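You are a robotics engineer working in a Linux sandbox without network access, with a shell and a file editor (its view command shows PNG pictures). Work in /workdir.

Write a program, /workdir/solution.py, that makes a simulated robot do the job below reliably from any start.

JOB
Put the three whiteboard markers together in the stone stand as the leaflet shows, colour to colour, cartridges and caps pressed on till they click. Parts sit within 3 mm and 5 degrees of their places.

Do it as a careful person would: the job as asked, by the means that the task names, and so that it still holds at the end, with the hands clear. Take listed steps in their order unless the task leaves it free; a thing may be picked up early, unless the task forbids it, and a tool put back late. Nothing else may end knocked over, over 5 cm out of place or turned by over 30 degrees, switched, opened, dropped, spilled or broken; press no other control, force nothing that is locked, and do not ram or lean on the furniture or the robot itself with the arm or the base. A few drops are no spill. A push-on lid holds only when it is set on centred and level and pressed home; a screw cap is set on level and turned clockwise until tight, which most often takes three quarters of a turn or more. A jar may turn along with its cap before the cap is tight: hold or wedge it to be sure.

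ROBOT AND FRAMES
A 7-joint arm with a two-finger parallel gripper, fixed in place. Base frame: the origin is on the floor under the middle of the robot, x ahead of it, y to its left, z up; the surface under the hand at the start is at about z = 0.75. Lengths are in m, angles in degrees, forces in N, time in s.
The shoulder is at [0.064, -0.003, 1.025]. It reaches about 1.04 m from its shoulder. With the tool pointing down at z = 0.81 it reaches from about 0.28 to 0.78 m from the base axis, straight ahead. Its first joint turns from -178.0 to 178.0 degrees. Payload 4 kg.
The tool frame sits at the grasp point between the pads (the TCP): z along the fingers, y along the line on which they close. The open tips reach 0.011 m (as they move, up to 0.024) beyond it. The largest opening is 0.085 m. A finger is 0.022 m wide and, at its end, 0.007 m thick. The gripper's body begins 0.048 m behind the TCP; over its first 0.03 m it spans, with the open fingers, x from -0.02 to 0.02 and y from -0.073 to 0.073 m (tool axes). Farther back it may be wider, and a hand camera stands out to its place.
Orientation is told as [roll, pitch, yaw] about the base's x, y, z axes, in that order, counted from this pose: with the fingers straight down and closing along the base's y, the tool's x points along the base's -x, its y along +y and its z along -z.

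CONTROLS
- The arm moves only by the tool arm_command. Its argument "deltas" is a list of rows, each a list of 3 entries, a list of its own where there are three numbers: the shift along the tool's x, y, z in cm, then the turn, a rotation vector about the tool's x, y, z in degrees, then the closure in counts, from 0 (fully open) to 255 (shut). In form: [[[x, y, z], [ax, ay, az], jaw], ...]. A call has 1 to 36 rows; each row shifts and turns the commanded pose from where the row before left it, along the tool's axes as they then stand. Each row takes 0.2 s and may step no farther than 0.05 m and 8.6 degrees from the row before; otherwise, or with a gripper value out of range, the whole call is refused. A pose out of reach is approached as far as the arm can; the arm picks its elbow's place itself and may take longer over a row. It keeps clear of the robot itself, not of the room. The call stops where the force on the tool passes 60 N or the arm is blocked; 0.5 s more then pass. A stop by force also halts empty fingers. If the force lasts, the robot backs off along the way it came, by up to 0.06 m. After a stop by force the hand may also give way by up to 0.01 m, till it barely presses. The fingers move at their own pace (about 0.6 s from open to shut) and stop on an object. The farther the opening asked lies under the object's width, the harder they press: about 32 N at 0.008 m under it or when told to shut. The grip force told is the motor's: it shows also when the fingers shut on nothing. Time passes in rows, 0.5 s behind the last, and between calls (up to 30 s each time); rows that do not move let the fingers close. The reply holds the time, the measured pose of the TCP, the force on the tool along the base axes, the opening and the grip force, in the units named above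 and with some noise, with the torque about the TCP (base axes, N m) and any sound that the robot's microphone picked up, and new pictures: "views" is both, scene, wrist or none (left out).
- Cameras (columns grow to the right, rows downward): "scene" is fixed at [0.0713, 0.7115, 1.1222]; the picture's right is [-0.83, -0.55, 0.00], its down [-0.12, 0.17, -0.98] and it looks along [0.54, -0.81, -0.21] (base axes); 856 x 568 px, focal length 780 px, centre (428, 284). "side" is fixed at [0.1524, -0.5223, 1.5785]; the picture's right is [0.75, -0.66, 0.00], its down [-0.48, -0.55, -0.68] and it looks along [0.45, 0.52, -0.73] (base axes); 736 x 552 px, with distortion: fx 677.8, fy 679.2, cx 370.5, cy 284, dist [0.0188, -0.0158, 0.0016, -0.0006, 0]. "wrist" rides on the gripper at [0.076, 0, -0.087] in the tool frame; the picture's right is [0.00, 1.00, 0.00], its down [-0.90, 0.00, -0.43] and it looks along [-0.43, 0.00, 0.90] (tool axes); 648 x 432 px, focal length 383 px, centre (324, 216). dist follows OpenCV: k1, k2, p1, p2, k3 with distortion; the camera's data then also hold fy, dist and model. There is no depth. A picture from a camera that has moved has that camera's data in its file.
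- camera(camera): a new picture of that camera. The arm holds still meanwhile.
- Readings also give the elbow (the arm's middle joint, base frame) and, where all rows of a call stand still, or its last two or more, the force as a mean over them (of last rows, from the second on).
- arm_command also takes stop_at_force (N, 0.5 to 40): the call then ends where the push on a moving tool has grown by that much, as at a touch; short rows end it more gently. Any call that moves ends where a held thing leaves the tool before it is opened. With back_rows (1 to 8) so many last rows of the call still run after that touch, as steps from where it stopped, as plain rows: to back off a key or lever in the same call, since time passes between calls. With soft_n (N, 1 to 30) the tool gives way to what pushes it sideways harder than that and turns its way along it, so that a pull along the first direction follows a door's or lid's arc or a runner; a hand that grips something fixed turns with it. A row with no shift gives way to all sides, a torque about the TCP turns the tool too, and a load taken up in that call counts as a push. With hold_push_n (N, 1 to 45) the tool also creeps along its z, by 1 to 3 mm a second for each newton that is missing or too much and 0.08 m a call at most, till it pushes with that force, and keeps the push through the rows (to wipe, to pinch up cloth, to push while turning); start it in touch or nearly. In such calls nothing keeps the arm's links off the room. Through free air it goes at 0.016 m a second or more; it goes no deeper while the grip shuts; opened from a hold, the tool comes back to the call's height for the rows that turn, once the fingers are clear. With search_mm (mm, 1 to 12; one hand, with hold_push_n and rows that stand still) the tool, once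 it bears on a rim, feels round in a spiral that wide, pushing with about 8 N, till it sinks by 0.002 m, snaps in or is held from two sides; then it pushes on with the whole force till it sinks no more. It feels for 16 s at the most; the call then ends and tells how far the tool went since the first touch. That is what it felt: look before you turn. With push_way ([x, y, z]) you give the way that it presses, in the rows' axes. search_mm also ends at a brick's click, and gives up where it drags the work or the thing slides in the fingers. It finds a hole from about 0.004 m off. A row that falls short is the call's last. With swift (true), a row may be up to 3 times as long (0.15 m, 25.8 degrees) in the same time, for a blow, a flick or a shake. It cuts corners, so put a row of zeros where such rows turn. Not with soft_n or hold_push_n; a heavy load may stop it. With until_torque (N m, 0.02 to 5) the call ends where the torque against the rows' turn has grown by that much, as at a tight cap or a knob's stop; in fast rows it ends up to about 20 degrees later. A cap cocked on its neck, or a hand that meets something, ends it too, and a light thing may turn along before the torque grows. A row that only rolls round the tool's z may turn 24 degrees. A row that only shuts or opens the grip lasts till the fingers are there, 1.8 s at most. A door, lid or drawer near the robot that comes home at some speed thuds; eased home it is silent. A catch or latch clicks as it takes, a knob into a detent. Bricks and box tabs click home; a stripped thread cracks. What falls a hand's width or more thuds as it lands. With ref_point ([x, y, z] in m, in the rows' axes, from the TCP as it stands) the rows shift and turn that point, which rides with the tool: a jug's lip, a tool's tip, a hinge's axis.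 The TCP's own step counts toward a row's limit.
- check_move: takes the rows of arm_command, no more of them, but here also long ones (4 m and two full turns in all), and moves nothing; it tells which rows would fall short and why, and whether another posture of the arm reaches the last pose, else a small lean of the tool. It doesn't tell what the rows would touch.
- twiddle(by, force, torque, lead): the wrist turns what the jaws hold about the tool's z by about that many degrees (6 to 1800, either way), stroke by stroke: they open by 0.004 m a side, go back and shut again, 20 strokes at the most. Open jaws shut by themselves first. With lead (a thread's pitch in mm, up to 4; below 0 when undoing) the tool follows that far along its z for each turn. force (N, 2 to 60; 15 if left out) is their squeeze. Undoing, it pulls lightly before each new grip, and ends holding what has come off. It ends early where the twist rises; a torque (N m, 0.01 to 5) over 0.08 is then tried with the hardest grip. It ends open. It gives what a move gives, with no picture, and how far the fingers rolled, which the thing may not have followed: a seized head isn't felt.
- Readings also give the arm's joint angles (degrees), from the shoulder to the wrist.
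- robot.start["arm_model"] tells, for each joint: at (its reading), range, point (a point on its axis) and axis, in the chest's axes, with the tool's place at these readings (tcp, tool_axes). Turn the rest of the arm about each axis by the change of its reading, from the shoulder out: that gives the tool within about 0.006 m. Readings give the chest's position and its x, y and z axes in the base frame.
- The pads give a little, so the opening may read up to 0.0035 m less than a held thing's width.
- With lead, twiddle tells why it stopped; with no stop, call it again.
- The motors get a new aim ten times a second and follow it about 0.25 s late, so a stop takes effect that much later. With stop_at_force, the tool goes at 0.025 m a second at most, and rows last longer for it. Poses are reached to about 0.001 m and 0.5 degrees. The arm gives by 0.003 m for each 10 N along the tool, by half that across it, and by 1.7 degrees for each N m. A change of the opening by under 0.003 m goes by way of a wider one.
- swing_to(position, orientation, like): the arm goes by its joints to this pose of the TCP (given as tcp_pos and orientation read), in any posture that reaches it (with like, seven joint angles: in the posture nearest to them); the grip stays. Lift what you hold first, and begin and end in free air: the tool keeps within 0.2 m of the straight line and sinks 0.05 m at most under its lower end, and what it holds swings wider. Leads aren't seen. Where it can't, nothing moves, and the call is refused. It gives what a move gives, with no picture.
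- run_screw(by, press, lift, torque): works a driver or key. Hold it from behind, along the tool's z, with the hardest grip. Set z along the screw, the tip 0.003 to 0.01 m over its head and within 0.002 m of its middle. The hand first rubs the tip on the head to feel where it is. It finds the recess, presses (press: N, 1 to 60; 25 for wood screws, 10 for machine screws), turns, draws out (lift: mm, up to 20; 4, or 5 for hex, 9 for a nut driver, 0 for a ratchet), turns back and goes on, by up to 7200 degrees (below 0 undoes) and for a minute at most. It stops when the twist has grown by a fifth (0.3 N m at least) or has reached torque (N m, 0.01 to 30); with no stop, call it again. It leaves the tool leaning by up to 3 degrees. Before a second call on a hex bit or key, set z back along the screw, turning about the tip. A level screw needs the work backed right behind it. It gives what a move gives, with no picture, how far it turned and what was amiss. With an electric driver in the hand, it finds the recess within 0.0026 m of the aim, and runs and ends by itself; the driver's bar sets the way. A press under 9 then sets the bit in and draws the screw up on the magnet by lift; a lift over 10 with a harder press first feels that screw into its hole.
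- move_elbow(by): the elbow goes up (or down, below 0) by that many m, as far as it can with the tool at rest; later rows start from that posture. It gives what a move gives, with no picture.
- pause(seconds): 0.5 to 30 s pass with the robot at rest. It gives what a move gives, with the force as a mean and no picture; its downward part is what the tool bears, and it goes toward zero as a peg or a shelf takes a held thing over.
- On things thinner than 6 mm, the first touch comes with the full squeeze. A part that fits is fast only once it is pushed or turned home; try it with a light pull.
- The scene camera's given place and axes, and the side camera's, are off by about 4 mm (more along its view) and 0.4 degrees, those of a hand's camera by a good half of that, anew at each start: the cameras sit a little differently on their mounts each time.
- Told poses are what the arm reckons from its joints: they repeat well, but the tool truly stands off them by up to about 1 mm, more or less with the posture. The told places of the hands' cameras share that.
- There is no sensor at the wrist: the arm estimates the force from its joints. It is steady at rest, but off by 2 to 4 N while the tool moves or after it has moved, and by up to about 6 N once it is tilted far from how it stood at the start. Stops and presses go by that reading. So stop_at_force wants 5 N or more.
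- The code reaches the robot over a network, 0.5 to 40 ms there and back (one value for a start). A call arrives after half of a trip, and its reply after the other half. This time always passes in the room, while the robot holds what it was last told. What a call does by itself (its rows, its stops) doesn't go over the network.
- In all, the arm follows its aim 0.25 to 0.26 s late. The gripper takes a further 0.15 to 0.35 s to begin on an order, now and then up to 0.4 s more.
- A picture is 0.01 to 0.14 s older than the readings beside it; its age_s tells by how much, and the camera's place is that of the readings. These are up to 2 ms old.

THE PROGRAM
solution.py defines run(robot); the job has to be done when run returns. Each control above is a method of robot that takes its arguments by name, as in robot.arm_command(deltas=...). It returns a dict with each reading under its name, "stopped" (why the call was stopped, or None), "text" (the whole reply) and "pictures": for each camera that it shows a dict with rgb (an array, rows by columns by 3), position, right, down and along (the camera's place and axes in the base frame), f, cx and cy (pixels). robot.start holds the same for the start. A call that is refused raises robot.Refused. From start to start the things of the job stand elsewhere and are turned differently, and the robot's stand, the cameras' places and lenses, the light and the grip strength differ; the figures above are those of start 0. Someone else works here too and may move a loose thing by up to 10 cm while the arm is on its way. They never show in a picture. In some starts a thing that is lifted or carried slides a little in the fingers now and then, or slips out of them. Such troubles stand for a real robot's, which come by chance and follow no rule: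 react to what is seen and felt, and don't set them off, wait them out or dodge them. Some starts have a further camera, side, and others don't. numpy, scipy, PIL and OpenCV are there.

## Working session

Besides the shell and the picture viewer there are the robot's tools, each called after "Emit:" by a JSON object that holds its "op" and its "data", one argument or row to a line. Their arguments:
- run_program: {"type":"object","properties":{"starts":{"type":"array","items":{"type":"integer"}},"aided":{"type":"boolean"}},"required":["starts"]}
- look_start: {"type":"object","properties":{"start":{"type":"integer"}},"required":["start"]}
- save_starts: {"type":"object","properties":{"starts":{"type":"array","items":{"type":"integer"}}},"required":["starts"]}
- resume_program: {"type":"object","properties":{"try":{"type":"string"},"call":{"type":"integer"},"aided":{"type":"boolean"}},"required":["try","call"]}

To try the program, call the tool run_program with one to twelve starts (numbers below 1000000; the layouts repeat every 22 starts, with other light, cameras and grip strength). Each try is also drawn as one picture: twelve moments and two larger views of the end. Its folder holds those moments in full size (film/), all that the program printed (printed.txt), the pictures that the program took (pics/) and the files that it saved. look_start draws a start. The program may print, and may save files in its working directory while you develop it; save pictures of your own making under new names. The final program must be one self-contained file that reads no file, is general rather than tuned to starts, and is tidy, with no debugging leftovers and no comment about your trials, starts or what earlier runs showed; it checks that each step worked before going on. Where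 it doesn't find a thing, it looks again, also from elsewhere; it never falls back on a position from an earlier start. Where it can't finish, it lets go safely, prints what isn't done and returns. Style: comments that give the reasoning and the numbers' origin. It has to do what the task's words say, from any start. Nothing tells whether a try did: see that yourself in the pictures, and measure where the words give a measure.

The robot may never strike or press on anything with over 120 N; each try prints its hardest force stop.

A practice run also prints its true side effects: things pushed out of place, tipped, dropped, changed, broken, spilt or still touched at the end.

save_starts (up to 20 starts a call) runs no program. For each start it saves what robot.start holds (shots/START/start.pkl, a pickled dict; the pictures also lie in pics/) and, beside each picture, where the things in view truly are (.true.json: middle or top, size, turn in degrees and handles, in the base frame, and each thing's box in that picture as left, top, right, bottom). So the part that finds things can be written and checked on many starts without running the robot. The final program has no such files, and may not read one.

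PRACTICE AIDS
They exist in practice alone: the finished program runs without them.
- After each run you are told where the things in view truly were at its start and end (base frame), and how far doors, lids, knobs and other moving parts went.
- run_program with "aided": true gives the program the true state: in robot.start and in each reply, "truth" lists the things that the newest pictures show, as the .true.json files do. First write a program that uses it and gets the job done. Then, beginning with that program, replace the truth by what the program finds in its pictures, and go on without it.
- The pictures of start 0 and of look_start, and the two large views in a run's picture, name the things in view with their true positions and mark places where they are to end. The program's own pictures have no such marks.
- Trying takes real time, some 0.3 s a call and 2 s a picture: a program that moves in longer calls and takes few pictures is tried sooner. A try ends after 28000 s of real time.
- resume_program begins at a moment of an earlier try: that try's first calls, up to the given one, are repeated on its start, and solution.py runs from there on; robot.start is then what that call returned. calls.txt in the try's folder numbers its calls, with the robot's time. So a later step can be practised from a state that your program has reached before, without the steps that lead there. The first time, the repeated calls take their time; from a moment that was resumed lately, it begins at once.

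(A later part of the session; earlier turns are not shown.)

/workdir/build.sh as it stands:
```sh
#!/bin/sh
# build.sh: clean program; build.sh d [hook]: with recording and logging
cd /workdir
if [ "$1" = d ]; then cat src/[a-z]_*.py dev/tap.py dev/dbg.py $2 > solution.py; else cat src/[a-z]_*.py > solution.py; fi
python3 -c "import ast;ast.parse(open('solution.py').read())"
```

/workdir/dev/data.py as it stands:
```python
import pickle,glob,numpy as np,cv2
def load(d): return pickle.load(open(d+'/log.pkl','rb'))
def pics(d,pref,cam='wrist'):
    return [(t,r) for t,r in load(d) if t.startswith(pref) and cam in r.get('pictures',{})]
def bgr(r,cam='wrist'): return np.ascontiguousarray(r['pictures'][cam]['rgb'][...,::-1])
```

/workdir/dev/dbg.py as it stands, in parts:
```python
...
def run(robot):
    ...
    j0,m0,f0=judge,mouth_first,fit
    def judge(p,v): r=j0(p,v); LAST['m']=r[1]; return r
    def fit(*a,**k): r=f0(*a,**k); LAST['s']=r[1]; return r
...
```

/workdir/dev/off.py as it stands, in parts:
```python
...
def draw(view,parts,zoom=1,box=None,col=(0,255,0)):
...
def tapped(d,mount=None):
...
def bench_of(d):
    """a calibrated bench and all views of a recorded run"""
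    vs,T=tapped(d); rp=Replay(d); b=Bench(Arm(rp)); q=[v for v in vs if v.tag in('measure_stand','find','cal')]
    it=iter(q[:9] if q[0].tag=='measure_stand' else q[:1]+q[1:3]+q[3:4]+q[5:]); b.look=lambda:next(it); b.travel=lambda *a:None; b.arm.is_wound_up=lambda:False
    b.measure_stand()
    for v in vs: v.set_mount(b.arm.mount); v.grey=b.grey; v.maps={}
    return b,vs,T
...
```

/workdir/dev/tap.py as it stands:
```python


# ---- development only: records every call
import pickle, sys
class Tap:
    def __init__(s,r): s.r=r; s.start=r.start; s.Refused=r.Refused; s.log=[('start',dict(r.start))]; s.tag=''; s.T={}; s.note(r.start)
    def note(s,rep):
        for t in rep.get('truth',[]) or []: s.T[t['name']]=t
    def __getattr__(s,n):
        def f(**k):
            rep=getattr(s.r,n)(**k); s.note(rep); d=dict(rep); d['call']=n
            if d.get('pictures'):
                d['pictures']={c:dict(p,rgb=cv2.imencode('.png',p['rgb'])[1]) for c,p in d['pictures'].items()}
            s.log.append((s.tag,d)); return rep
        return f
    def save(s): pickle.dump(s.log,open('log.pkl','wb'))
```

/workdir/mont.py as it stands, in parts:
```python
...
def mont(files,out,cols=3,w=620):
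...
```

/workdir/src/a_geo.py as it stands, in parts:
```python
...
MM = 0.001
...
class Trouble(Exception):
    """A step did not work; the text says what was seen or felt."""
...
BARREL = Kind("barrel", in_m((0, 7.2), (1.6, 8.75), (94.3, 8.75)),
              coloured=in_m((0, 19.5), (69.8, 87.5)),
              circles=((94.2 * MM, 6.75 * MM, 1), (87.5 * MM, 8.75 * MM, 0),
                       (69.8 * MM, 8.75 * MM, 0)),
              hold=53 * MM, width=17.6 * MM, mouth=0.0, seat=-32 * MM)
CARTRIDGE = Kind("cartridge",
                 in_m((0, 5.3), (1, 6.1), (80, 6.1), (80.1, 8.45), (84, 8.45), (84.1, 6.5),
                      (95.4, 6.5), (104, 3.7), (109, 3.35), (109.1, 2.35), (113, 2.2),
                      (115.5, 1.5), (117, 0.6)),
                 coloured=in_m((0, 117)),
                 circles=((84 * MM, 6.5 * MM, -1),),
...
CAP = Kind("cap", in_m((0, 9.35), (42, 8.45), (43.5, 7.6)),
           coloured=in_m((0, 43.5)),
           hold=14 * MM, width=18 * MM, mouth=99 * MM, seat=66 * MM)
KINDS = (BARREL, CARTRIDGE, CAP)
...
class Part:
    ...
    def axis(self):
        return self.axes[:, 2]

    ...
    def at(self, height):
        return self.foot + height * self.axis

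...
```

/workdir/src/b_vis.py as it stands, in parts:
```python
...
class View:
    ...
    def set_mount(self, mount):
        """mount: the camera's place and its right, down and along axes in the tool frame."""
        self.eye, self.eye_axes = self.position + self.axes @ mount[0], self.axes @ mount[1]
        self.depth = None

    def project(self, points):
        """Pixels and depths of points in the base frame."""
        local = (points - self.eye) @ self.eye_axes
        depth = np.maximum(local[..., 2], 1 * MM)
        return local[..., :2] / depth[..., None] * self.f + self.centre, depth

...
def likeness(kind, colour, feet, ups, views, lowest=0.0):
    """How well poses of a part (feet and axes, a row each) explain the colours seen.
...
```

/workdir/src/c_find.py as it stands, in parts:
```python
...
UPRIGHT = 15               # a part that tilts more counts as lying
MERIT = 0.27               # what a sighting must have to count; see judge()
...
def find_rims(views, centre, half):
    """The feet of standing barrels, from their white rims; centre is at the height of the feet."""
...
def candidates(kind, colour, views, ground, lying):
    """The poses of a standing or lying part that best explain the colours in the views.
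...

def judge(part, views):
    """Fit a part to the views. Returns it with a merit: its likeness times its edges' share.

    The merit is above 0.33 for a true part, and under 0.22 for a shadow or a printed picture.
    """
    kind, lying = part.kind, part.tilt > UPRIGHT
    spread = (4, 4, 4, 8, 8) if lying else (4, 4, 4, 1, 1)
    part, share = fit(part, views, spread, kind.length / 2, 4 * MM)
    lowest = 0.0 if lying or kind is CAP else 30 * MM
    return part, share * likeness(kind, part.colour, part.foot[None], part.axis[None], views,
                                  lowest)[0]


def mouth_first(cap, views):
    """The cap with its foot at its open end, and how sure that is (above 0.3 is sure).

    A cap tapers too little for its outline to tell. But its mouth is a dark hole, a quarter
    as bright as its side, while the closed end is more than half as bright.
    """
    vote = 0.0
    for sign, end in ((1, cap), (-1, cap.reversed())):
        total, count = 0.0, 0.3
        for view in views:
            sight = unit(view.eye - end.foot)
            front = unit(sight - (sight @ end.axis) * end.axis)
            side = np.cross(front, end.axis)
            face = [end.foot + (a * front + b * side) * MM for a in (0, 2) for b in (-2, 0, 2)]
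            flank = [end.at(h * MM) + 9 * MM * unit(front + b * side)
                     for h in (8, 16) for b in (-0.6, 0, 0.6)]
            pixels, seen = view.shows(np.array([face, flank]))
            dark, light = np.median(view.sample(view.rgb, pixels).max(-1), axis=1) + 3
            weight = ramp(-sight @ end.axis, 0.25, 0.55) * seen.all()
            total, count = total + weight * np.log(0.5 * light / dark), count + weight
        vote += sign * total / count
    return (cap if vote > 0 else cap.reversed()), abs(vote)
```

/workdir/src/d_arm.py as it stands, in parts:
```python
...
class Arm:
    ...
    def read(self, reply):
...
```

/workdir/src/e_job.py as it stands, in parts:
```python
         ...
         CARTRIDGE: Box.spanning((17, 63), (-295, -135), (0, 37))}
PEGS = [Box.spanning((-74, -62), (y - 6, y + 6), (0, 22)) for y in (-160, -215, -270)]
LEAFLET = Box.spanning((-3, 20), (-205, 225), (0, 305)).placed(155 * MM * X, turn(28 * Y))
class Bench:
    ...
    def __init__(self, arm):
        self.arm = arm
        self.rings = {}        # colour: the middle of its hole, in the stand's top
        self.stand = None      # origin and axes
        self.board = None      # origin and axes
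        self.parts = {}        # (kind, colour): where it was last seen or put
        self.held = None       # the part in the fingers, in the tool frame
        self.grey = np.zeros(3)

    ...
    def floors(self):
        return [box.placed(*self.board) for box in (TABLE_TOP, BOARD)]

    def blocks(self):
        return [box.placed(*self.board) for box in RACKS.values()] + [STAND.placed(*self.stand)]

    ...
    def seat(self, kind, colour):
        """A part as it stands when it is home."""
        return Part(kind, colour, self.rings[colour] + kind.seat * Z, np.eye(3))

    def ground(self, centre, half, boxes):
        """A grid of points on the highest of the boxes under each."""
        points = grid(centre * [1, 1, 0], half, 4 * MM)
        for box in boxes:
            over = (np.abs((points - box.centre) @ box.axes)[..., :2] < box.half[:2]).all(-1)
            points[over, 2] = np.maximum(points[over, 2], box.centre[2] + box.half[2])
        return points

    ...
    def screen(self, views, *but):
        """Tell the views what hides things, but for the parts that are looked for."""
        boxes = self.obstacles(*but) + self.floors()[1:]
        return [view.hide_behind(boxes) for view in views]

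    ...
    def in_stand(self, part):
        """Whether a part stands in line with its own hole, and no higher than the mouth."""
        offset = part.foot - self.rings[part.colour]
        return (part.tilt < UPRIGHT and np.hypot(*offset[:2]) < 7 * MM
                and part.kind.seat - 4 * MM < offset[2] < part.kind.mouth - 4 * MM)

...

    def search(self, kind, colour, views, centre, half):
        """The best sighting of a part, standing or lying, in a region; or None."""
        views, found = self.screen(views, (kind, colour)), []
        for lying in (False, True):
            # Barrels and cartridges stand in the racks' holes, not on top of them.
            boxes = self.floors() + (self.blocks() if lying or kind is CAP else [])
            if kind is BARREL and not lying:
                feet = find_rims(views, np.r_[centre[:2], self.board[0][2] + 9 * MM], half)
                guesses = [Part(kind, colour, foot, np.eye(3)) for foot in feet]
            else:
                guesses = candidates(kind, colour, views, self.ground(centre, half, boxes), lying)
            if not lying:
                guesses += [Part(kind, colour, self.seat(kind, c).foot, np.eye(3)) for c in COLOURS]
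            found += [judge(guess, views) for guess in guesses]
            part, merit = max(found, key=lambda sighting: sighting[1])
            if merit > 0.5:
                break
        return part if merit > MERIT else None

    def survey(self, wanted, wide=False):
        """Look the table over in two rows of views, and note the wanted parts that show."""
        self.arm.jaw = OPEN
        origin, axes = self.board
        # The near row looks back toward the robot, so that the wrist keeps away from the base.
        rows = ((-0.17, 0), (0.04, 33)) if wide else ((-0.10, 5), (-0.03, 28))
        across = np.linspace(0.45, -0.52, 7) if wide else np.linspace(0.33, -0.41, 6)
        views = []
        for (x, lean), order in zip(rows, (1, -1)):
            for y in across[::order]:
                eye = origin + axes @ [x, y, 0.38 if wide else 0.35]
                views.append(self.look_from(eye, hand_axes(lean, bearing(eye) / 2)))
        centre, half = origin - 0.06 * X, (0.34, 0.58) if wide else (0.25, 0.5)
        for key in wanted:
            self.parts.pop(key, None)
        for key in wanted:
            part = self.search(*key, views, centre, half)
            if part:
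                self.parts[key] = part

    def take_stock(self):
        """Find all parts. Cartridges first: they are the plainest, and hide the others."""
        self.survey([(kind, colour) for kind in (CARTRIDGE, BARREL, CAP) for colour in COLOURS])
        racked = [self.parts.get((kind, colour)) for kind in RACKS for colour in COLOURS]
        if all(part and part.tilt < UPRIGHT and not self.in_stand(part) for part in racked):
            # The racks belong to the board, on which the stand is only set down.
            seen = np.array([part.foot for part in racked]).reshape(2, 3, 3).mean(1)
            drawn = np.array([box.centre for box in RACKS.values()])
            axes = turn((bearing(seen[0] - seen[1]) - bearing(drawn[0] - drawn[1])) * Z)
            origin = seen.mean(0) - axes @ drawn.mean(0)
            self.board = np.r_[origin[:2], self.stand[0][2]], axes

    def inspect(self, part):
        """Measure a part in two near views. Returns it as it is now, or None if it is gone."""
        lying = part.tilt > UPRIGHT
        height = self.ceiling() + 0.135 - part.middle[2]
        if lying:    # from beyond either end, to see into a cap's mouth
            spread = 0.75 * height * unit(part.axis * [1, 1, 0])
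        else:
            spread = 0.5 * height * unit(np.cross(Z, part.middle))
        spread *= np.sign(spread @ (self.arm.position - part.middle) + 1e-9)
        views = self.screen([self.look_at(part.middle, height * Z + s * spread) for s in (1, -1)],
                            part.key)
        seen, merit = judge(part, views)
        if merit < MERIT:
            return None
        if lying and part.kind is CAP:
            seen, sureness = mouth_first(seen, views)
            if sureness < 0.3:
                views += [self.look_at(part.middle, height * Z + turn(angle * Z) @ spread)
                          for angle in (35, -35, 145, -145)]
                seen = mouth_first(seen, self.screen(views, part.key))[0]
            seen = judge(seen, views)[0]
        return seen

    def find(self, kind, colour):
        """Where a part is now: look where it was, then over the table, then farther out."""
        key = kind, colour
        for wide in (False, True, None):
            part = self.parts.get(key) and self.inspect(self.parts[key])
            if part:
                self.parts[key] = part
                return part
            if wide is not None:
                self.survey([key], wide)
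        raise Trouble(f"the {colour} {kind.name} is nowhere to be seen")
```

View /workdir/pics/t.png

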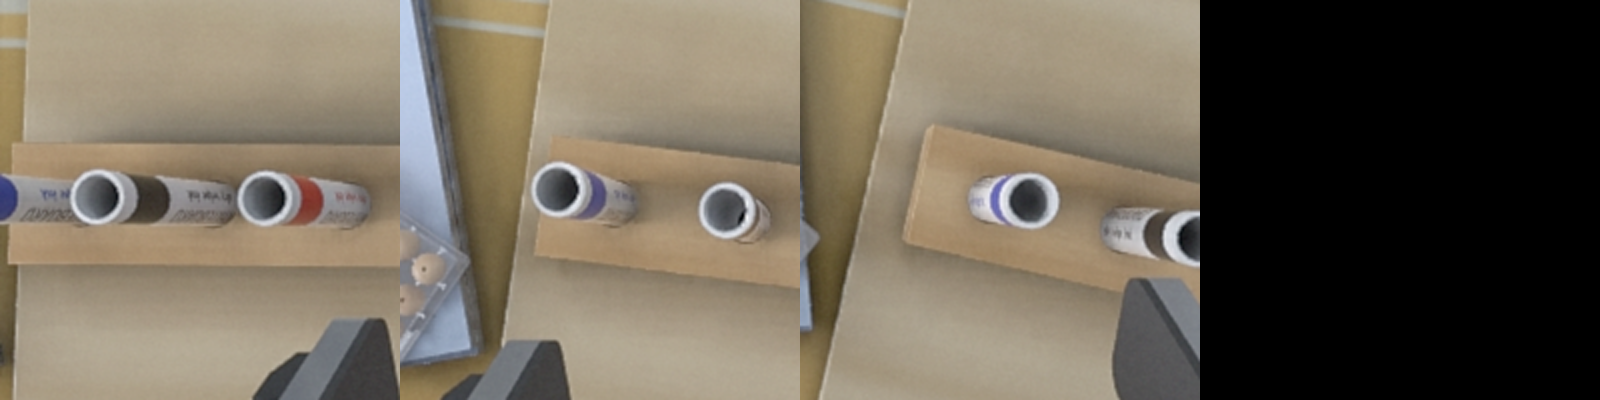

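```bash
cd /workdir; ls -la --time-style=full-iso runs/013_start0 | head; python3 - <<'E'
p='src/c_find.py'; s=open(p).read()
old=s[s.index('def judge(part, views):'):s.index('def mouth_first')]
new='''def judge(part, views, sunk):
    """Fit a part to the views. Returns it with a merit: its likeness times its edges' share.

    sunk is how much of its length is down in a hole. In near views the merit is above 0.33
    for a true part, under 0.22 for a shadow or a printed picture, and 0 for the wrong colour.
    """
    spread = (4, 4, 4, 8, 8) if part.tilt > UPRIGHT else (4, 4, 4, 1, 1)
    part, share = fit(part, views, spread, (sunk + part.kind.length) / 2, 4 * MM)
    return part, share * likeness(*part.key, part.foot[None], part.axis[None], views, sunk)[0]


'''
s=s.replace(old,new); open(p,'w').write(s)

p='src/e_job.py'; s=open(p).read()
old=s[s.index('    def search(self'):s.index('    def survey(self')]
new='''    def sunk(self, part):
        """How much of a part's length is hidden in the hole that it stands in."""
        if part.tilt > UPRIGHT or part.kind is CAP:
            return 0.0
        if self.in_stand(part):
            return self.rings[part.colour][2] + part.kind.mouth - part.foot[2]
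        return RACK_DEPTH

    def search(self, kind, colour, views, centre, half):
        """Places in a region where a part may be, standing or lying; the likeliest first."""
        views, found = self.screen(views, (kind, colour)), []
        for lying in (False, True):
            # Barrels and cartridges stand in the racks' holes, not on top of them.
            boxes = self.floors() + (self.blocks() if lying or kind is CAP else [])
            if kind is BARREL and not lying:
                feet = find_rims(views, np.r_[centre[:2], self.board[0][2] + 9 * MM], half)
                guesses = [Part(kind, colour, foot, np.eye(3)) for foot in feet]
            else:
                guesses = candidates(kind, colour, views, self.ground(centre, half, boxes), lying)
            if not lying:
                guesses.append(self.seat(kind, colour))
            found += [judge(guess, views, self.sunk(guess)) for guess in guesses]
            found.sort(key=lambda sighting: -sighting[1])
            if found[0][1] > 0.45:
                break
        # From far and from straight above a part shows little colour; a near look will decide.
        return [part for part, merit in found[:4] if merit > MERIT / 3]

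'''
s=s.replace(old,new)
old=s[s.index('        for key in wanted:\n            part = self.search'):s.index('    def take_stock')]
new='''        for key in wanted:
            self.leads[key] = self.search(*key, views, centre, half)
            if self.leads[key]:
                self.parts[key] = self.leads[key].pop(0)

'''
s=s.replace(old,new)
s=s.replace('''        self.held = None       # the part''','''        self.leads = {}        # (kind, colour): other places where it may be
        self.held = None       # the part''')
s=s.replace("seen, merit = judge(part, views)","seen, merit = judge(part, views, self.sunk(part))")
s=s.replace("seen = judge(seen, views)[0]","seen = judge(seen, views, 0.0)[0]")
old=s[s.index('        for wide in (False, True, None):'):]
new='''        for wide in (False, True, None):
            known = [self.parts.pop(key)] if key in self.parts else []
            for lead in known + self.leads.pop(key, []):
                self.parts[key] = lead     # so that the arm keeps clear of it
                part = self.inspect(lead)
                if part:
                    self.parts[key] = part
                    return part
                del self.parts[key]
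            if wide is not None:
                self.survey([key], wide)
        raise Trouble(f"the {colour} {kind.name} is nowhere to be seen")
'''
s=s.replace(old,new)
s=s.replace("PEGS = [","RACK_DEPTH = 28 * MM\nPEGS = [")
open(p,'w').write(s)
p='dev/dbg.py'; s=open(p).read()
s=s.replace("def judge(p,v): r=j0(p,v);","def judge(p,v,k): r=j0(p,v,k);")
open(p,'w').write(s)
E
cat > dev/t3.py <<'E'
exec(open('dev/off.py').read())
d=sys.argv[1]
b,vs,T=bench_of(d)
ims=[]
for c,i in (('black',306),('red',441)):
    views=[v for v in vs if i-5<v.i<=i]
    b.parts[BARREL,c]=b.seat(BARREL,c)
    p=b.seat(CARTRIDGE,c); b.screen(views,p.key)
    for dz in (0,0.003,0.006):
        q=Part(*p.key,p.foot+dz*Z,p.axes)
        q,m=judge(q,views,b.sunk(q)); print(c,(q.foot-p.foot)*1000,m,fit(q,views,(1,1,1,1,1))[1],likeness(*q.key,q.foot[None],q.axis[None],views,0.08))
    for v in views: ims.append(draw(v,[q],4,(v.project(q.at(.09))[0],100,100)))
mont(ims,'pics/t.png',4,400)
E
python3 dev/t3.py runs/013_start0
```

```text
total 82924
drwxr-xr-x  4 agent agent     4096 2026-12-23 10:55:41.877609805 +0000 .
drwxr-xr-x 32 agent agent     4096 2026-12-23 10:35:51.945663244 +0000 ..
-rw-r--r--  1 agent agent    13085 1970-01-01 00:00:00.000000000 +0000 calls.txt
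drwxr-xr-x  2 agent agent     4096 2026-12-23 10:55:41.801609809 +0000 film
-rw-r--r--  1 agent agent  1440291 1970-01-01 00:00:00.000000000 +0000 film.png
-rw-r--r--  1 agent agent 83334678 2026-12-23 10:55:10.121611231 +0000 log.pkl
-rw-r--r--  1 agent agent     4174 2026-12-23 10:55:10.125611231 +0000 out.txt
drwxr-xr-x  2 agent agent    20480 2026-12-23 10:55:00.820947342 +0000 pics
-rw-r--r--  1 agent agent      487 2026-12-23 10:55:10.125611231 +0000 printed.txt
black [-1.03  0.66 -1.31] 0.4546923566808497 0.7184545331107697 [0.64]
black [-1.01  0.64 -1.3 ] 0.4539936300297453 0.7143487474785379 [0.64]
black [-0.93  0.69 -1.29] 0.44908422747700794 0.7115602287000118 [0.64]
red [-0.18  0.64 -0.91] 0.577944280597623 0.6491136635588606 [0.91]
red [-0.28  0.8  -0.85] 0.5720396449203973 0.6334634108834787 [0.91]
red [-0.31  0.71 -0.81] 0.561683906008159 0.6469779864534101 [0.91]
```

View /workdir/pics/t.png

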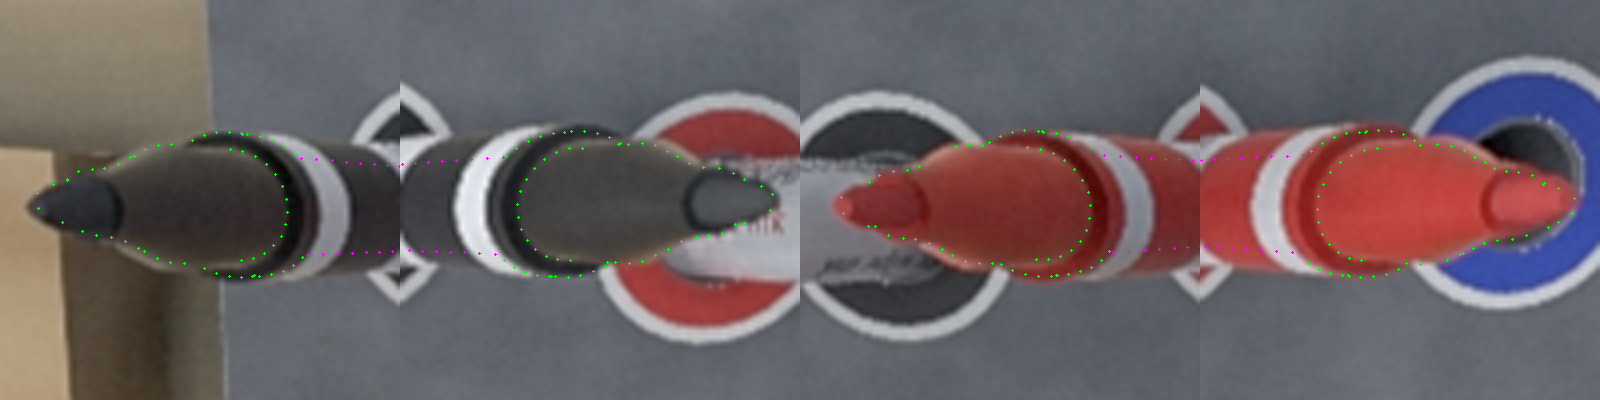

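```bash
cd /workdir; ./build.sh d
```

```text
(no output)
```

Emit:
{"op": "run_program", "data": {
  "starts": [0,2],
  "aided": true
}}

```text
start 0: the program ran to its end; ended at 1048 s after 720 calls; force stops 0; side effects: none; picture: runs/014_start0/film.png
truly, at the start (base frame, m): black marker barrel middle [0.63, 0.195, 0.806], turned -90.0 degrees; red marker barrel middle [0.63, 0.14, 0.806], turned -90.0 degrees; blue marker barrel middle [0.63, 0.25, 0.806], turned -90.0 degrees; black ink cartridge middle [0.69, -0.29, 0.817], turned -90.0 degrees; black ribbed cap middle [0.624, -0.363, 0.772], turned -175.0 degrees; red ink cartridge middle [0.69, -0.18, 0.817], turned -90.0 degrees; red ribbed cap middle [0.583, -0.049, 0.781], turned -164.0 degrees; blue ink cartridge middle [0.69, -0.235, 0.817], turned -90.0 degrees; blue ribbed cap middle [0.526, 0.057, 0.781], turned 3.0 degrees; wooden bead middle [0.536, 0.358, 0.771], turned -90.0 degrees; wooden bead middle [0.545, 0.371, 0.771], turned 35.0 degrees; wooden bead middle [0.55, 0.351, 0.771], turned -65.0 degrees; wooden bead middle [0.55, 0.385, 0.771], turned 160.0 degrees; wooden bead middle [0.559, 0.364, 0.771], turned 60.0 degrees; wooden bead middle [0.565, 0.344, 0.771], turned -40.0 degrees; wooden bead middle [0.564, 0.378, 0.771], turned -175.0 degrees
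truly, at the end (base frame, m): black marker barrel middle [0.653, 0.04, 0.816], turned -149.0 degrees; red marker barrel middle [0.652, -0.02, 0.816], turned -105.0 degrees; blue marker barrel middle [0.654, -0.08, 0.816], turned -109.0 degrees; black ink cartridge middle [0.596, 0.073, 0.767], turned 129.0 degrees; black ribbed cap middle [0.624, -0.363, 0.772], turned -175.0 degrees; red ink cartridge middle [0.645, 0.021, 0.809], turned 111.0 degrees; red ribbed cap middle [0.584, -0.049, 0.781], turned -164.0 degrees; blue ink cartridge middle [0.639, -0.08, 0.858], turned -78.0 degrees; blue ribbed cap middle [0.527, 0.057, 0.781], turned 3.0 degrees; stone marker stand middle [0.652, -0.02, 0.78], turned -90.0 degrees; marker work board middle [0.651, -0.02, 0.768], turned -90.0 degrees; marker leaflet middle [0.902, -0.01, 0.883], turned -90.0 degrees
truly, parts that move: paper drawer slides from 0 (shut) to 300 (open) mm: 0 at the start, 0 to 0 on the way, 0 at the end; binder clip lever turns from 0 (shut) to 38 (open) degrees: -0 at the start, -0 to -0 on the way, -0 at the end; case lid turns from 0 (shut) to 170 (open) degrees: -0 at the start, -0 to -0 on the way, -0 at the end; upper notebook cover turns from 0 (shut) to 178 (open) degrees: -0 at the start, -0 to -0 on the way, -0 at the end; lower notebook cover turns from 0 (shut) to 178 (open) degrees: -0 at the start, -0 to -0 on the way, -0 at the end
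Trying again: the hand cannot get at the black cartridge.
Trying again: the hand cannot get at the black cartridge.
Trying again: the red cartridge is nowhere to be seen.
Trying again: the hand cannot get at the red cartridge.
Trying again: the blue cartridge is nowhere to be seen.
Trying again: the blue cartridge is nowhere to be seen.
Not in place: black cartridge, red cartridge, blue cartridge, black cap, red cap, blue cap

start 2: the program ran to its end; ended at 677 s after 488 calls; force stops 0; side effects: none; picture: runs/014_start2/film.png
truly, at the start (base frame, m): black marker barrel middle [0.73, 0.145, 0.806], turned -90.0 degrees; red marker barrel middle [0.73, 0.09, 0.806], turned -90.0 degrees; blue marker barrel middle [0.73, 0.2, 0.806], turned -90.0 degrees; black ink cartridge middle [0.79, -0.34, 0.817], turned -90.0 degrees; black ribbed cap middle [0.648, -0.151, 0.781], turned -141.0 degrees; red ink cartridge middle [0.79, -0.23, 0.817], turned -90.0 degrees; red ribbed cap middle [0.579, 0.024, 0.759], turned -109.0 degrees; blue ink cartridge middle [0.79, -0.285, 0.817], turned -90.0 degrees; blue ribbed cap middle [0.766, 0.079, 0.781], turned 140.0 degrees
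truly, at the end (base frame, m): black marker barrel middle [0.75, -0.01, 0.816], turned -152.0 degrees; red marker barrel middle [0.75, -0.07, 0.816], turned -104.0 degrees; blue marker barrel middle [0.75, -0.13, 0.816], turned -104.0 degrees; black ink cartridge middle [0.75, -0.01, 0.842], turned -42.0 degrees; black ribbed cap middle [0.75, -0.01, 0.889], turned -129.0 degrees; red ink cartridge middle [0.75, -0.07, 0.842], turned -44.0 degrees; red ribbed cap middle [0.75, -0.07, 0.889], turned 171.0 degrees; blue ink cartridge middle [0.75, -0.13, 0.842], turned -71.0 degrees; blue ribbed cap middle [0.75, -0.13, 0.889], turned 134.0 degrees; stone marker stand middle [0.75, -0.07, 0.78], turned -90.0 degrees; marker work board middle [0.75, -0.07, 0.768], turned -90.0 degrees
truly, parts that move: paper drawer slides from 0 (shut) to 300 (open) mm: 0 at the start, 0 to 0 on the way, 0 at the end; binder clip lever turns from 0 (shut) to 38 (open) degrees: -0 at the start, -0 to -0 on the way, -0 at the end; case lid turns from 0 (shut) to 170 (open) degrees: -0 at the start, -0 to -0 on the way, -0 at the end; upper notebook cover turns from 0 (shut) to 178 (open) degrees: -0 at the start, -0 to -0 on the way, -0 at the end; lower notebook cover turns from 0 (shut) to 178 (open) degrees: -0 at the start, -0 to -0 on the way, -0 at the end
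Trying again: the arm fell short of a pose.
Trying again: the arm fell short of a pose.
Not in place: black cap
```

```bash
cd /workdir; ls -la --time-style=full-iso runs/014_start*/out.txt; grep -v '^  joints' runs/014_start0/out.txt | cut -c1-200 | sed -n '20,200p'
```

```text
-rw-r--r-- 1 agent agent 9931 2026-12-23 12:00:00.793436506 +0000 runs/014_start0/out.txt
-rw-r--r-- 1 agent agent 8198 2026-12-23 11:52:15.525457400 +0000 runs/014_start2/out.txt
[107]    move False short [0.3 0.1 7.9] F [1.  0.1 1.6]  
[112] inspect black barrel merit 0.55 err[ 1.5  0.8 -0.4] tilt0.4/0 [ 0.6  0.3 -0.8]
[116] inspect red barrel merit 0.65 err[ 0.8  0.6 -0.5] tilt0.4/0 False
[117]  plan lean 10 roll -0 room 24.7
[124]  picked share 0.73 gap 17.2
[127]  held share 0.73 dfoot [-0.4  0.2 -0.6] dtilt [ 0.4 -0. ] err[ 0.2  0.7 -0.6] tilt0.4/0
[127]  mouth heading 0 share 0.73 [0. 0. 0.]
[129]  held share 0.71 dfoot [ 0.3 -0.1 -0. ] dtilt [-0.  -0.2] err[ 0.4  0.8 -0.8] tilt0.4/0
[136]    move True short [-0.2  0.2 -1.2] F [ 1.  -0.3  0.9]  
[137]    move False short [-0.1 -0.1  6.8] F [-0.4  1.   1.7]  
[142] inspect red barrel merit 0.63 err[ 1.2  0.4 -0.2] tilt0.2/0 [-0.  -0.1 -0.7]
[146] inspect blue barrel merit 0.66 err[ 0.9  0.7 -0.4] tilt0.5/0 False
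[147]  plan lean 10 roll -0 room 24.7
[164]  picked share 0.75 gap 17.2
[167]  held share 0.72 dfoot [-0.4  0.1 -0.4] dtilt [0.3 0.1] err[ 1.   0.5 -0.7] tilt0.4/0
[167]  mouth heading 0 share 0.72 [0. 0. 0.]
[169]  held share 0.68 dfoot [ 0.2 -0.  -0.1] dtilt [-0.  -0.2] err[ 1.1 -0.1 -1.2] tilt0.1/0
[176]    move True short [ 0.1  0.3 -0.3] F [0.9 0.1 0.5]  
[177]    move False short [0.  0.2 6.8] F [0.5 0.1 2. ]  
[182] inspect blue barrel merit 0.62 err[ 1.4  0.4 -0.7] tilt0.4/0 [-0.  -0.3 -1.1]
[186] inspect black cartridge merit 0.39 err[ 1.  -0.  -0.8] tilt0.4/0 False
[187]  plan lean 10 roll -30 room 13.6
[196]  picked share 0.62 gap 13.7
[199]  held share 0.65 dfoot [0.4 0.6 2.8] dtilt [0.5 0.4] err[1.4 0.5 1.4] tilt1.0/1
[199]  mouth heading 0 share 0.83 [ 0.2  1.  61.5]
[201]  held share 0.69 dfoot [ 2.2 -0.1 -0.8] dtilt [ 0.  -1.6] err[2.3 0.3 0.8] tilt1.8/0
[208]    move False short [ 0.2 -0.3  9.7] F [1.3 0.3 1.4]  
[210]  held share 0.59 dfoot [ 3.2  0.5 -0.8] dtilt [ 0.3 -2.4] err[ 3.7  1.1 -0.4] tilt2.2/3
[215]    move False short [0.1 0.3 8.3] F [ 0.4 -0.2  0.8]  
[217]  held share 0.56 dfoot [ 0.8 -0.3 -1.5] dtilt [-0.1 -1. ] err[ 4.3  0.2 -2.2] tilt1.2/7
[219]    move False short [0.5 0.2 7.5] F [1.2 0.9 1.6]  
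[221]  held share 0.51 dfoot [ 4.1 -0.3 -0.6] dtilt [-0.1 -2.9] err[ 4.7  0.6 -2.1] tilt2.6/8
[228]    move True short [-0.2 -0.2 -0.5] F [1.5 1.2 1.2]  
[229]    move False short [-1.4 -0.1 29.9] F [-2.6  0.4  0.3]  
[231]    move True short [-0.1  0.   2.3] F [-4.5  0.8  2.9]  
[232]    move True short [-0.7  0.3  1.5] F [-5.7  1.5  3.5]  
[233]    move True short [-0.7  0.4  2.8] F [-4.9  1.9  5.2]  
[234]    move True short [-1.   0.7  3.9] F [-5.9  1.2  6.3]  
[235]    move True short [-1.2  0.7  5.8] F [-7.5  1.2  9. ]  
[236]    move True short [-1.1  0.8  8.7] F [-7.1  1.1 12.8]  
[237]    move True short [-0.8  1.  11.4] F [-8.1  1.4 16.9]  
[238]    move True short [-0.5  0.4  0.1] F [-2.9  1.7 -0.5]  
[238]  pressed, click False
[243] inspect black cartridge merit 0.06 None None
[267] survey False [('black', 'car', 'err[ 1.9  0.9 -1.7] tilt88.6/88')]
[271] inspect black cartridge merit 0.34 err[ 1.6  0.8 -0.7] tilt87.9/88 False
Trying again: the hand cannot get at the black cartridge.
[278] inspect black cartridge merit 0.32 err[ 1.3  1.  -0.6] tilt87.9/88 False
Trying again: the hand cannot get at the black cartridge.
[282] inspect red cartridge merit 0.61 err[ 1.2  0.5 -0.6] tilt0.4/0 False
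[283]  plan lean 10 roll -30 room 15.1
[290]  picked share 0.67 gap 13.2
[293]  held share 0.75 dfoot [ 1.1 -0.2  2.6] dtilt [-0.  -0.2] err[1.5 0.6 1.6] tilt0.1/0
[293]  mouth heading 0 share 0.83 [ 0.9  0.7 61.6]
[295]  held share 0.76 dfoot [ 2.8  0.1 -0.3] dtilt [ 0.1 -1.8] err[ 2.3 -0.   1.9] tilt1.8/0
[302]    move False short [ 0.4  0.3 10.1] F [ 1.  -0.3  0.9]  
[304]  held share 0.69 dfoot [ 3.2 -0.2 -0.6] dtilt [-0.1 -2.3] err[3.9 0.2 0.6] tilt2.2/2
[311]    move False short [ 0.7 -0.1  8.6] F [ 0.3 -0.2  0.5]  
[313]  held share 0.59 dfoot [-2.3  0.2 -0.9] dtilt [0.1 1.1] err[ 3.9  0.7 -0.5] tilt1.1/8
[320]    move False short [-0.2 -0.2  8.1] F [1.5 1.1 1.4]  
[322]  held share 0.55 dfoot [ 4.2  0.1 -0.5] dtilt [ 0.1 -3. ] err[ 5.4  0.7 -1.1] tilt3.0/7
[325]    move True short [ 0.2 -0.7  0. ] F [0.5 0.2 0. ]  
[326]    move False short [-0.5 -1.  26.8] F [-0.5 -0.1  0.2]  
[328]    move True short [-0.1  0.   2.2] F [-3.9  0.6  3.6]  
[329]    move True short [-0.7  0.3  2.5] F [-6.   0.8  3.9]  
[330]    move True short [-0.8  0.1  4.8] F [-7.7  1.7  7.6]  
[331]    move True short [-0.6  0.3  7.6] F [-7.9  1.5 11.4]  
[332]    move True short [-0.4  0.3 10.4] F [-7.7  1.5 15.5]  
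[333]    move True short [-0.3  0.2 13. ] F [-9.1  1.3 19.5]  
[334]    move True short [ 0.   0.2 15.6] F [-10.1   1.1  22.5]  
[335]    move True short [ 0.   0.1 -0.8] F [-3.4  0.4  0.9]  
[335]  pressed, click False
[340] inspect red cartridge merit 0.06 None None
[364] survey False [('red', 'car', 'err[14.2  1.3 -8.5] tilt1.3/23')]
[368] inspect red cartridge merit 0.08 None None
[372] inspect red cartridge merit -0.01 None None
[376] inspect red cartridge merit 0.06 None None
[380] inspect red cartridge merit 0.07 None None
[409] survey True [('red', 'car', 'err[ 199.2 -123.4  -53.1] tilt0.1/23')]
[413] inspect red cartridge merit 0.00 None None
Trying again: the red cartridge is nowhere to be seen.
[438] survey False [('red', 'car', 'err[ 22.   -8.5 -45.2] tilt0.9/23')]
[442] inspect red cartridge merit 0.06 None None
[446] inspect red cartridge merit 0.08 None None
[450] inspect red cartridge merit 0.03 None None
[454] inspect red cartridge merit 0.06 None None
[482] survey True [('red', 'car', 'err[-0.9 -0.9 -0.5] tilt87.5/87')]
[486] inspect red cartridge merit 0.63 err[1.  0.8 0. ] tilt86.0/87 False
Trying again: the hand cannot get at the red cartridge.
[491] inspect blue cartridge merit 0.61 err[ 1.3  0.2 -0.8] tilt0.3/0 False
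[492]  plan lean 10 roll 0 room 56.2
[504]  picked share 0.68 gap 13.2
[507]  held share 0.76 dfoot [ 1.  -0.2  2.6] dtilt [-0.  0.] err[ 1.8 -0.   1.4] tilt0.1/0
[507]  mouth heading 0 share 0.82 [ 1.4  0.8 61.2]
[509]  held share 0.77 dfoot [ 2.8 -0.2  0.1] dtilt [-0.1 -1.7] err[3.1 0.3 1. ] tilt1.6/0
[516]    move False short [-0.  -0.6 10.5] F [1.6 0.3 0.4]  
[518]  held share 0.64 dfoot [ 3.  -0.  -0.7] dtilt [-0.1 -2.2] err[4.5 0.9 1. ] tilt2.2/3
[525]    move False short [ 0.5 -0.6  9. ] F [ 1.2 -0.7  0.1]  
[527]  held share 0.54 dfoot [ 0.7 -0.2 -1.1] dtilt [-0.1 -0.9] err[ 5.3  0.1 -1. ] tilt0.9/8
[530]    move True short [ 0.3  0.5 -0.8] F [ 0.2 -0.1  0.1]  
[531]    move False short [-1.9  0.  26.7] F [-1.5  0.3  1.1]  
[533]    move True short [-0.3 -0.3  2.2] F [-5.2  1.1  2.5]  
[534]    move True short [ 0.3 -0.3  3.8] F [-5.9  1.   6.2]  
[535]    move True short [ 0.4 -0.3  6.7] F [-6.   1.4 10.8]  
[536]    move True short [ 0.7 -0.5  9.6] F [-6.8  2.  13.6]  
[537]    move True short [ 0.9 -0.7 12.4] F [-7.8  2.3 17.4]  
[538]    move True short [ 1.3 -0.9 15.1] F [-9.3  2.2 21.4]  
[539]    move True short [ 1.4 -1.  17.9] F [-9.1  1.3 24.8]  
[540]    move True short [ 1.7 -0.7  0.1] F [-2.2 -0.2 -0.3]  
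[540]  pressed, click False
[545] inspect blue cartridge merit 0.08 None None
[553] unwind -> [-1.2, 7.2, -1.3, 94.0, 0.3, 54.1, 0.0]
[571] survey False [('blue', 'car', 'err[ -56.2  551.6 -103. ] tilt74.9/19')]
[575] inspect blue cartridge merit 0.05 None None
[579] inspect blue cartridge merit 0.02 None None
[583] inspect blue cartridge merit 0.19 None None
[587] inspect blue cartridge merit 0.03 None None
[595] unwind -> [-2.9, 7.4, -3.0, 93.7, 0.4, 54.2, -0.1]
[617] survey True [('blue', 'car', 'err[-54.3 548.3 -96.6] tilt89.9/19')]
[621] inspect blue cartridge merit 0.18 None None
[625] inspect blue cartridge merit 0.21 None None
[629] inspect blue cartridge merit 0.23 None None
[633] inspect blue cartridge merit 0.17 None None
Trying again: the blue cartridge is nowhere to be seen.
[658] survey False [('blue', 'car', 'err[ -55.7  552.5 -104.3] tilt78.2/19')]
[662] inspect blue cartridge merit 0.05 None None
[666] inspect blue cartridge merit 0.03 None None
[670] inspect blue cartridge merit 0.19 None None
[674] inspect blue cartridge merit 0.18 None None
[702] survey True [('blue', 'car', 'err[-63.2 545.7 -97.1] tilt90.2/19')]
[706] inspect blue cartridge merit 0.20 None None
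[710] inspect blue cartridge merit 0.17 None None
[714] inspect blue cartridge merit 0.21 None None
[718] inspect blue cartridge merit 0.20 None None
Trying again: the blue cartridge is nowhere to be seen.
Not in place: black cartridge, red cartridge, blue cartridge, black cap, red cap, blue cap
```

```bash
cd /workdir; cat runs/014_start2/out.txt | cut -c1-200
```

```text
[17] mount [ 74.9  -2.  -89.7] {'black': [749.7, -9.7, 801.6], 'red': [750.0, -69.7, 801.6], 'blue': [750.3, -129.7, 801.6]}
[41] survey False []
[45] inspect black barrel merit 0.42 err[0.2 0.3 0.2] tilt0.2/0 False
[46]  plan lean 10 roll 45 room 9.7
[56]  picked share 0.79 gap 17.6
[59]  held share 0.70 dfoot [-0.5 -0.2 -0.6] dtilt [-0.3  0.1] err[0.5 0.6 0. ] tilt0.3/0
[59]  mouth heading 0 share 0.70 [0. 0. 0.]
[61]  held share 0.72 dfoot [ 0.1 -0.1 -0.1] dtilt [-0.  -0.1] err[ 0.4  0.5 -0.5] tilt0.2/0
[68]    move True short [-0.2  0.1 -0.6] F [0.8 0.3 1. ]  
[69]    move False short [-0.  -0.2  7. ] F [0.8 0.8 1.7]  
[74] inspect black barrel merit 0.46 err[0.7 0.4 0.2] tilt0.4/0 [ 0.3 -0.1 -0.6]
[78] inspect red barrel merit 0.46 err[ 0.5 -0.  -0.1] tilt0.6/0 False
[79]  plan lean 10 roll -0 room 15.4
[86]  picked share 0.74 gap 17.3
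[89]  held share 0.72 dfoot [-0.3  0.1  0.1] dtilt [0.1 0.3] err[ 0.2  0.2 -0.5] tilt0.7/1
[89]  mouth heading 0 share 0.72 [0. 0. 0.]
[91]  held share 0.70 dfoot [ 0.2 -0.  -0. ] dtilt [-0.  -0.2] err[ 0.2 -0.2 -0.1] tilt0.1/0
[98]    move True short [-0.4 -0.3 -0.7] F [-0.1  0.1  0.6]  
[99]    move False short [ 0.4 -0.4  7. ] F [ 0.4 -0.3  1.6]  
[104] inspect red barrel merit 0.53 err[0.2 0.  0.6] tilt0.3/0 [ 0.3 -0.5 -0.2]
[108] inspect blue barrel merit 0.13 None None
[112] inspect blue barrel merit 0.52 err[0.4 0.2 0.7] tilt0.4/0 False
[113]  plan lean 10 roll -0 room 25.5
[125]  picked share 0.75 gap 16.8
[128]  held share 0.74 dfoot [-0.4 -0.1 -0.7] dtilt [-0.   0.2] err[ 0.2  0.5 -0.3] tilt0.3/0
[128]  mouth heading 0 share 0.74 [0. 0. 0.]
[130]  held share 0.72 dfoot [ 0.1  0.1 -0.1] dtilt [ 0.1 -0.1] err[ 0.4  0.6 -0.6] tilt0.2/0
[135]    move True short [-0.4  0.   0.1] F [0.9 0.  0.8]  
[136]    move False short [-0.4  0.2  7. ] F [ 0.4 -0.3  3. ]  
[141] inspect blue barrel merit 0.62 err[0.6 0.1 0. ] tilt0.2/0 [-0.6 -0.4 -0.7]
[145] inspect black cartridge merit 0.43 err[ 0.2 -0.1  0. ] tilt0.2/0 False
[146]  plan lean 25 roll -30 room 7.9
[154]  picked share 0.70 gap 13.6
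[157]  held share 0.81 dfoot [0.3 0.2 3.2] dtilt [0.2 0.1] err[0.6 0.2 3.2] tilt0.3/0
[157]  mouth heading 0 share 0.86 [-0.3  0.3 61.7]
[159]  held share 0.77 dfoot [ 2.1  0.5 -1. ] dtilt [ 0.3 -1.3] err[1.6 0.9 2.2] tilt1.3/0
[164]    move False short [ 1.  -0.7 10.4] F [-0.3 -0.6  2.6]  
[166]  held share 0.56 dfoot [ 2.5  0.6 -1.4] dtilt [ 0.2 -1.8] err[2.9 0.9 0.8] tilt1.7/2
[171]    move False short [0.2 0.  8.9] F [0.8 0.3 2.4]  
[173]  held share 0.63 dfoot [ 0.6 -0.1  0.4] dtilt [ 0.  -0.5] err[3.4 0.8 0.8] tilt0.8/3
[180]    move False short [ 0.5 -0.7  9.3] F [0.3 0.2 1. ]  
[182]  held share 0.58 dfoot [ 4.   0.7 -0.5] dtilt [ 0.5 -2.8] err[4.2 0.6 0.8] tilt3.0/4
[184]    move False short [-0.1  0.1  8.6] F [-1.4 -0.5  2.4]  
[186]  held share 0.38 dfoot [-9.4 -0.4  2.1] dtilt [-0.2  6.3] err[1.6 1.  2. ] tilt6.1/7
[189]    move False short [ 0.5 -1.  10.6] F [0.3 0.1 1.9]  
[191]  held share 0.77 dfoot [-0.3 -1.   1.6] dtilt [-0.5  0.4] err[1.4 0.7 3.8] tilt0.6/1
[194]    move True short [0.3 0.2 0.3] F [ 0.3 -1.2  0.9]  
[195]    move False short [-0.1  0.1 11.3] F [1.3 0.4 1.4] click 
[196]  pressed, click True
[201] inspect black cartridge merit 0.29 err[-0.3  0.7 -0.3] tilt1.1/0 [-0.9  1.2 -0.4]
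[205] inspect red cartridge merit 0.60 err[0.4 0.3 0. ] tilt0.1/0 False
[206]  plan lean 18 roll -30 room 18.0
[218]  picked share 0.71 gap 13.1
[221]  held share 0.82 dfoot [-0.8 -0.4  4.3] dtilt [-0.3  0.8] err[1.4 0.2 3.5] tilt1.1/1
[221]  mouth heading 0 share 0.87 [-0.3 -0.2 62.1]
[223]  held share 0.75 dfoot [ 2.3  0.3 -1.2] dtilt [ 0.1 -1.6] err[1.7 0.2 2.9] tilt1.6/0
[227]    move True short [-0.2  0.2 -0.1] F [0.  0.7 0.6] click 
[228]    move False short [ 1.6 -0.1  9.9] F [-0.1 -0.4  1.1] click 
[229]  pressed, click True
[234] inspect red cartridge merit 0.61 err[ 0.1  0.8 -0.4] tilt1.1/0 [-1.6  1.2 -0.5]
[238] inspect blue cartridge merit 0.49 err[ 0.2 -0.1 -0.1] tilt0.3/0 False
[239]  plan lean 18 roll 0 room 56.5
[251]  picked share 0.72 gap 13.1
[254]  held share 0.76 dfoot [0.4 0.9 4.1] dtilt [0.5 0.6] err[1.8 0.5 3.3] tilt0.7/1
[254]  mouth heading 0 share 0.88 [-0.9 -0.  61.6]
[256]  held share 0.73 dfoot [ 2.6  0.5 -1. ] dtilt [ 0.3 -1.7] err[2.  0.2 2.3] tilt1.8/0
[263]    move False short [ 0.  -0.1 11. ] F [ 0.8 -1.2  1.9] click 
[265]  held share 0.69 dfoot [ 2.5  0.5 -0.3] dtilt [ 0.3 -1.8] err[2.9 0.5 2.2] tilt2.0/2
[269]    move False short [ 0.8  0.  10.5] F [-1.8  0.3  2.8] click 
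[271]  held share 0.70 dfoot [ 0.9  0.3 -0. ] dtilt [ 0.2 -0.6] err[3.7 0.3 2. ] tilt0.8/3
[278]    move False short [-0.2  0.2 10.6] F [-2.  -0.5  1.9] click 
[280]  held share 0.55 dfoot [ 4.6  0.1 -0.9] dtilt [ 0.  -3.3] err[4.6 0.6 1.3] tilt3.3/5
[283]    move False short [ 0.3 -0.9  8.8] F [-1.4 -0.1  2.5] click 
[285]  held share 0.37 dfoot [-13.7  -1.3   3.3] dtilt [-0.8  9.5] err[1.2 0.9 2.3] tilt9.7/10
[292]    move True short [ 0.4  0.4 -0.4] F [0.  0.4 1.1] click 
[293]    move False short [ 0.9  1.1 10.9] F [ 0.  -0.2  0.5] click 
[294]  pressed, click True
[299] inspect blue cartridge merit 0.62 err[ 0.1  0.9 -0.8] tilt0.5/0 [-0.7  0.7 -0.8]
[303] inspect black cap merit 0.70 err[0.2 0.1 0.1] tilt0.3/0 False
[304]  plan lean 10 roll 0 room 11.9
[312]  picked share 0.83 gap 18.4
[315]  held share 0.89 dfoot [ 0.7 -0.   1.9] dtilt [-0.2  0.9] err[1.5 0.2 2.4] tilt1.0/1
[315]  mouth heading 0 share 0.77 [ 0.7 -0.  98.6]
[317]  held share 0.90 dfoot [0.2 0.  0.4] dtilt [0.  0.1] err[1.1 0.1 2.5] tilt0.4/0
[324]    move True short [-0.   0.3  0.1] F [ 0.4 -0.3  1.7] click 
[325]    move False short [ 1.4 -0.  11.2] F [1.1 0.3 2.3]  
[327]    move True short [-1.  -0.1  4. ] F [-0.5  0.3  6.1]  
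[328]    move True short [-0.6  0.3  6.6] F [-1.  -0.2  9.7]  
[329]    move True short [-0.3  0.1  8.3] F [-0.3 -0.2 13.4] click 
[330]    move True short [-1.5 -0.2 -0.6] F [1.3 0.3 1.2] click 
[330]  pressed, click True
[335] inspect black cap merit 0.08 None None
[359] survey False [('black', 'cap', 'err[-20.9 153.1 -94.6] tilt0.4/0')]
[363] inspect black cap merit 0.01 None None
[367] inspect black cap merit 0.13 None None
[371] inspect black cap merit 0.08 None None
[375] inspect black cap merit 0.10 None None
[403] survey True [('black', 'cap', 'err[-20.  155.  -81.2] tilt0.2/0')]
[407] inspect black cap merit 0.14 None None
Trying again: the arm fell short of a pose.
Trying again: the arm fell short of a pose.
  mouth sure 1.06 bearing 172
[418] inspect red cap merit 0.80 err[ 0.   0.4 -0.1] tilt90.8/91 False
[419]  plan lean 25 roll 169 room 114.9
[433]  picked share 0.76 gap 17.9
[436]  held share 0.88 dfoot [-0.6  0.1  1. ] dtilt [0.1 0.6] err[0.1 0.  0.4] tilt41.4/41
[436]  mouth heading 0 share 0.73 [-0.7 -0.5 98.5]
[438]  held share 0.84 dfoot [-0.3  0.   0.8] dtilt [ 0.1 -0.6] err[-0.7 -0.2  2.4] tilt0.7/1
[441]    move True short [-0.4  0.2 -0.3] F [-0.4 -0.3  3. ] click 
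[442]    move False short [ 1.1  0.2 10.5] F [0.  0.6 3.1]  
[444]    move True short [-0.2  0.2  3.6] F [0.  0.2 6.8]  
[445]    move True short [-0.1 -0.2  5.5] F [-0.7  0.5 11.2] click 
[446]    move True short [-1.  -0.3 -0.3] F [0.5 0.3 3.9] click 
[446]  pressed, click True
[451] inspect red cap merit 0.48 err[0.5 0.9 0.5] tilt1.4/0 [0.8 1.1 0.2]
[455] inspect blue cap merit 0.65 err[0.  0.1 0.2] tilt0.6/0 False
[456]  plan lean 24 roll -0 room 3.9
[468]  picked share 0.75 gap 17.6
[471]  held share 0.93 dfoot [ 0.8 -0.1  2.4] dtilt [-0.1 -0.3] err[0.8 0.6 3. ] tilt0.3/1
[471]  mouth heading 0 share 0.78 [-0.4  0.3 98.2]
[473]  held share 0.90 dfoot [0.2 0.  0.6] dtilt [-0.   0.1] err[1.  0.  3.4] tilt0.3/1
[476]    move True short [-0.3 -0.   0.3] F [-1.5 -0.4  1.9] click 
[477]    move False short [ 1.  -0.1 12.2] F [-1.6  0.8  2.8]  
[479]    move True short [-0.8  0.3  3.7] F [-1.1 -0.5  5.8]  
[480]    move True short [-0.3 -0.5  6.2] F [-1.3 -0.6  8.5]  
[481]    move True short [ 0.4 -0.1  8.5] F [-1.9 -0.5 11.2] click 
[482]    move True short [-0.9  0.4 -0.8] F [-0.5  0.1  2.6] click 
[482]  pressed, click True
[487] inspect blue cap merit 0.50 err[0.6 0.  0.5] tilt1.5/0 [ 0.6 -0.8  0.2]
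Not in place: black cap
```

```bash
cd /workdir; cat > dev/t4.py <<'E'
exec(open('dev/off.py').read())
d=sys.argv[1]; ids=[int(a) for a in sys.argv[2:]]
vs,T=tapped(d); K={k.name:k for k in KINDS}
ims=[]
for v in vs:
    if v.i in ids:
        v.set_mount(v.rep['mount']); n,c,f0,a0,f1,a1=v.rep['held']
        p0,p1=Part(K[n],c,f0,a0),Part(K[n],c,f1,a1)
        cen=v.project(p0.at(p0.kind.length*0.55))[0]
        ims+= [draw(v,[],4,(cen,100,150)),draw(v,[p0],4,(cen,100,150)),draw(v,[p1],4,(cen,100,150))]
mont(ims,'pics/t.png',6,300)
E
python3 dev/t4.py runs/014_start0 293 295 507 509
```

```text
(no output)
```

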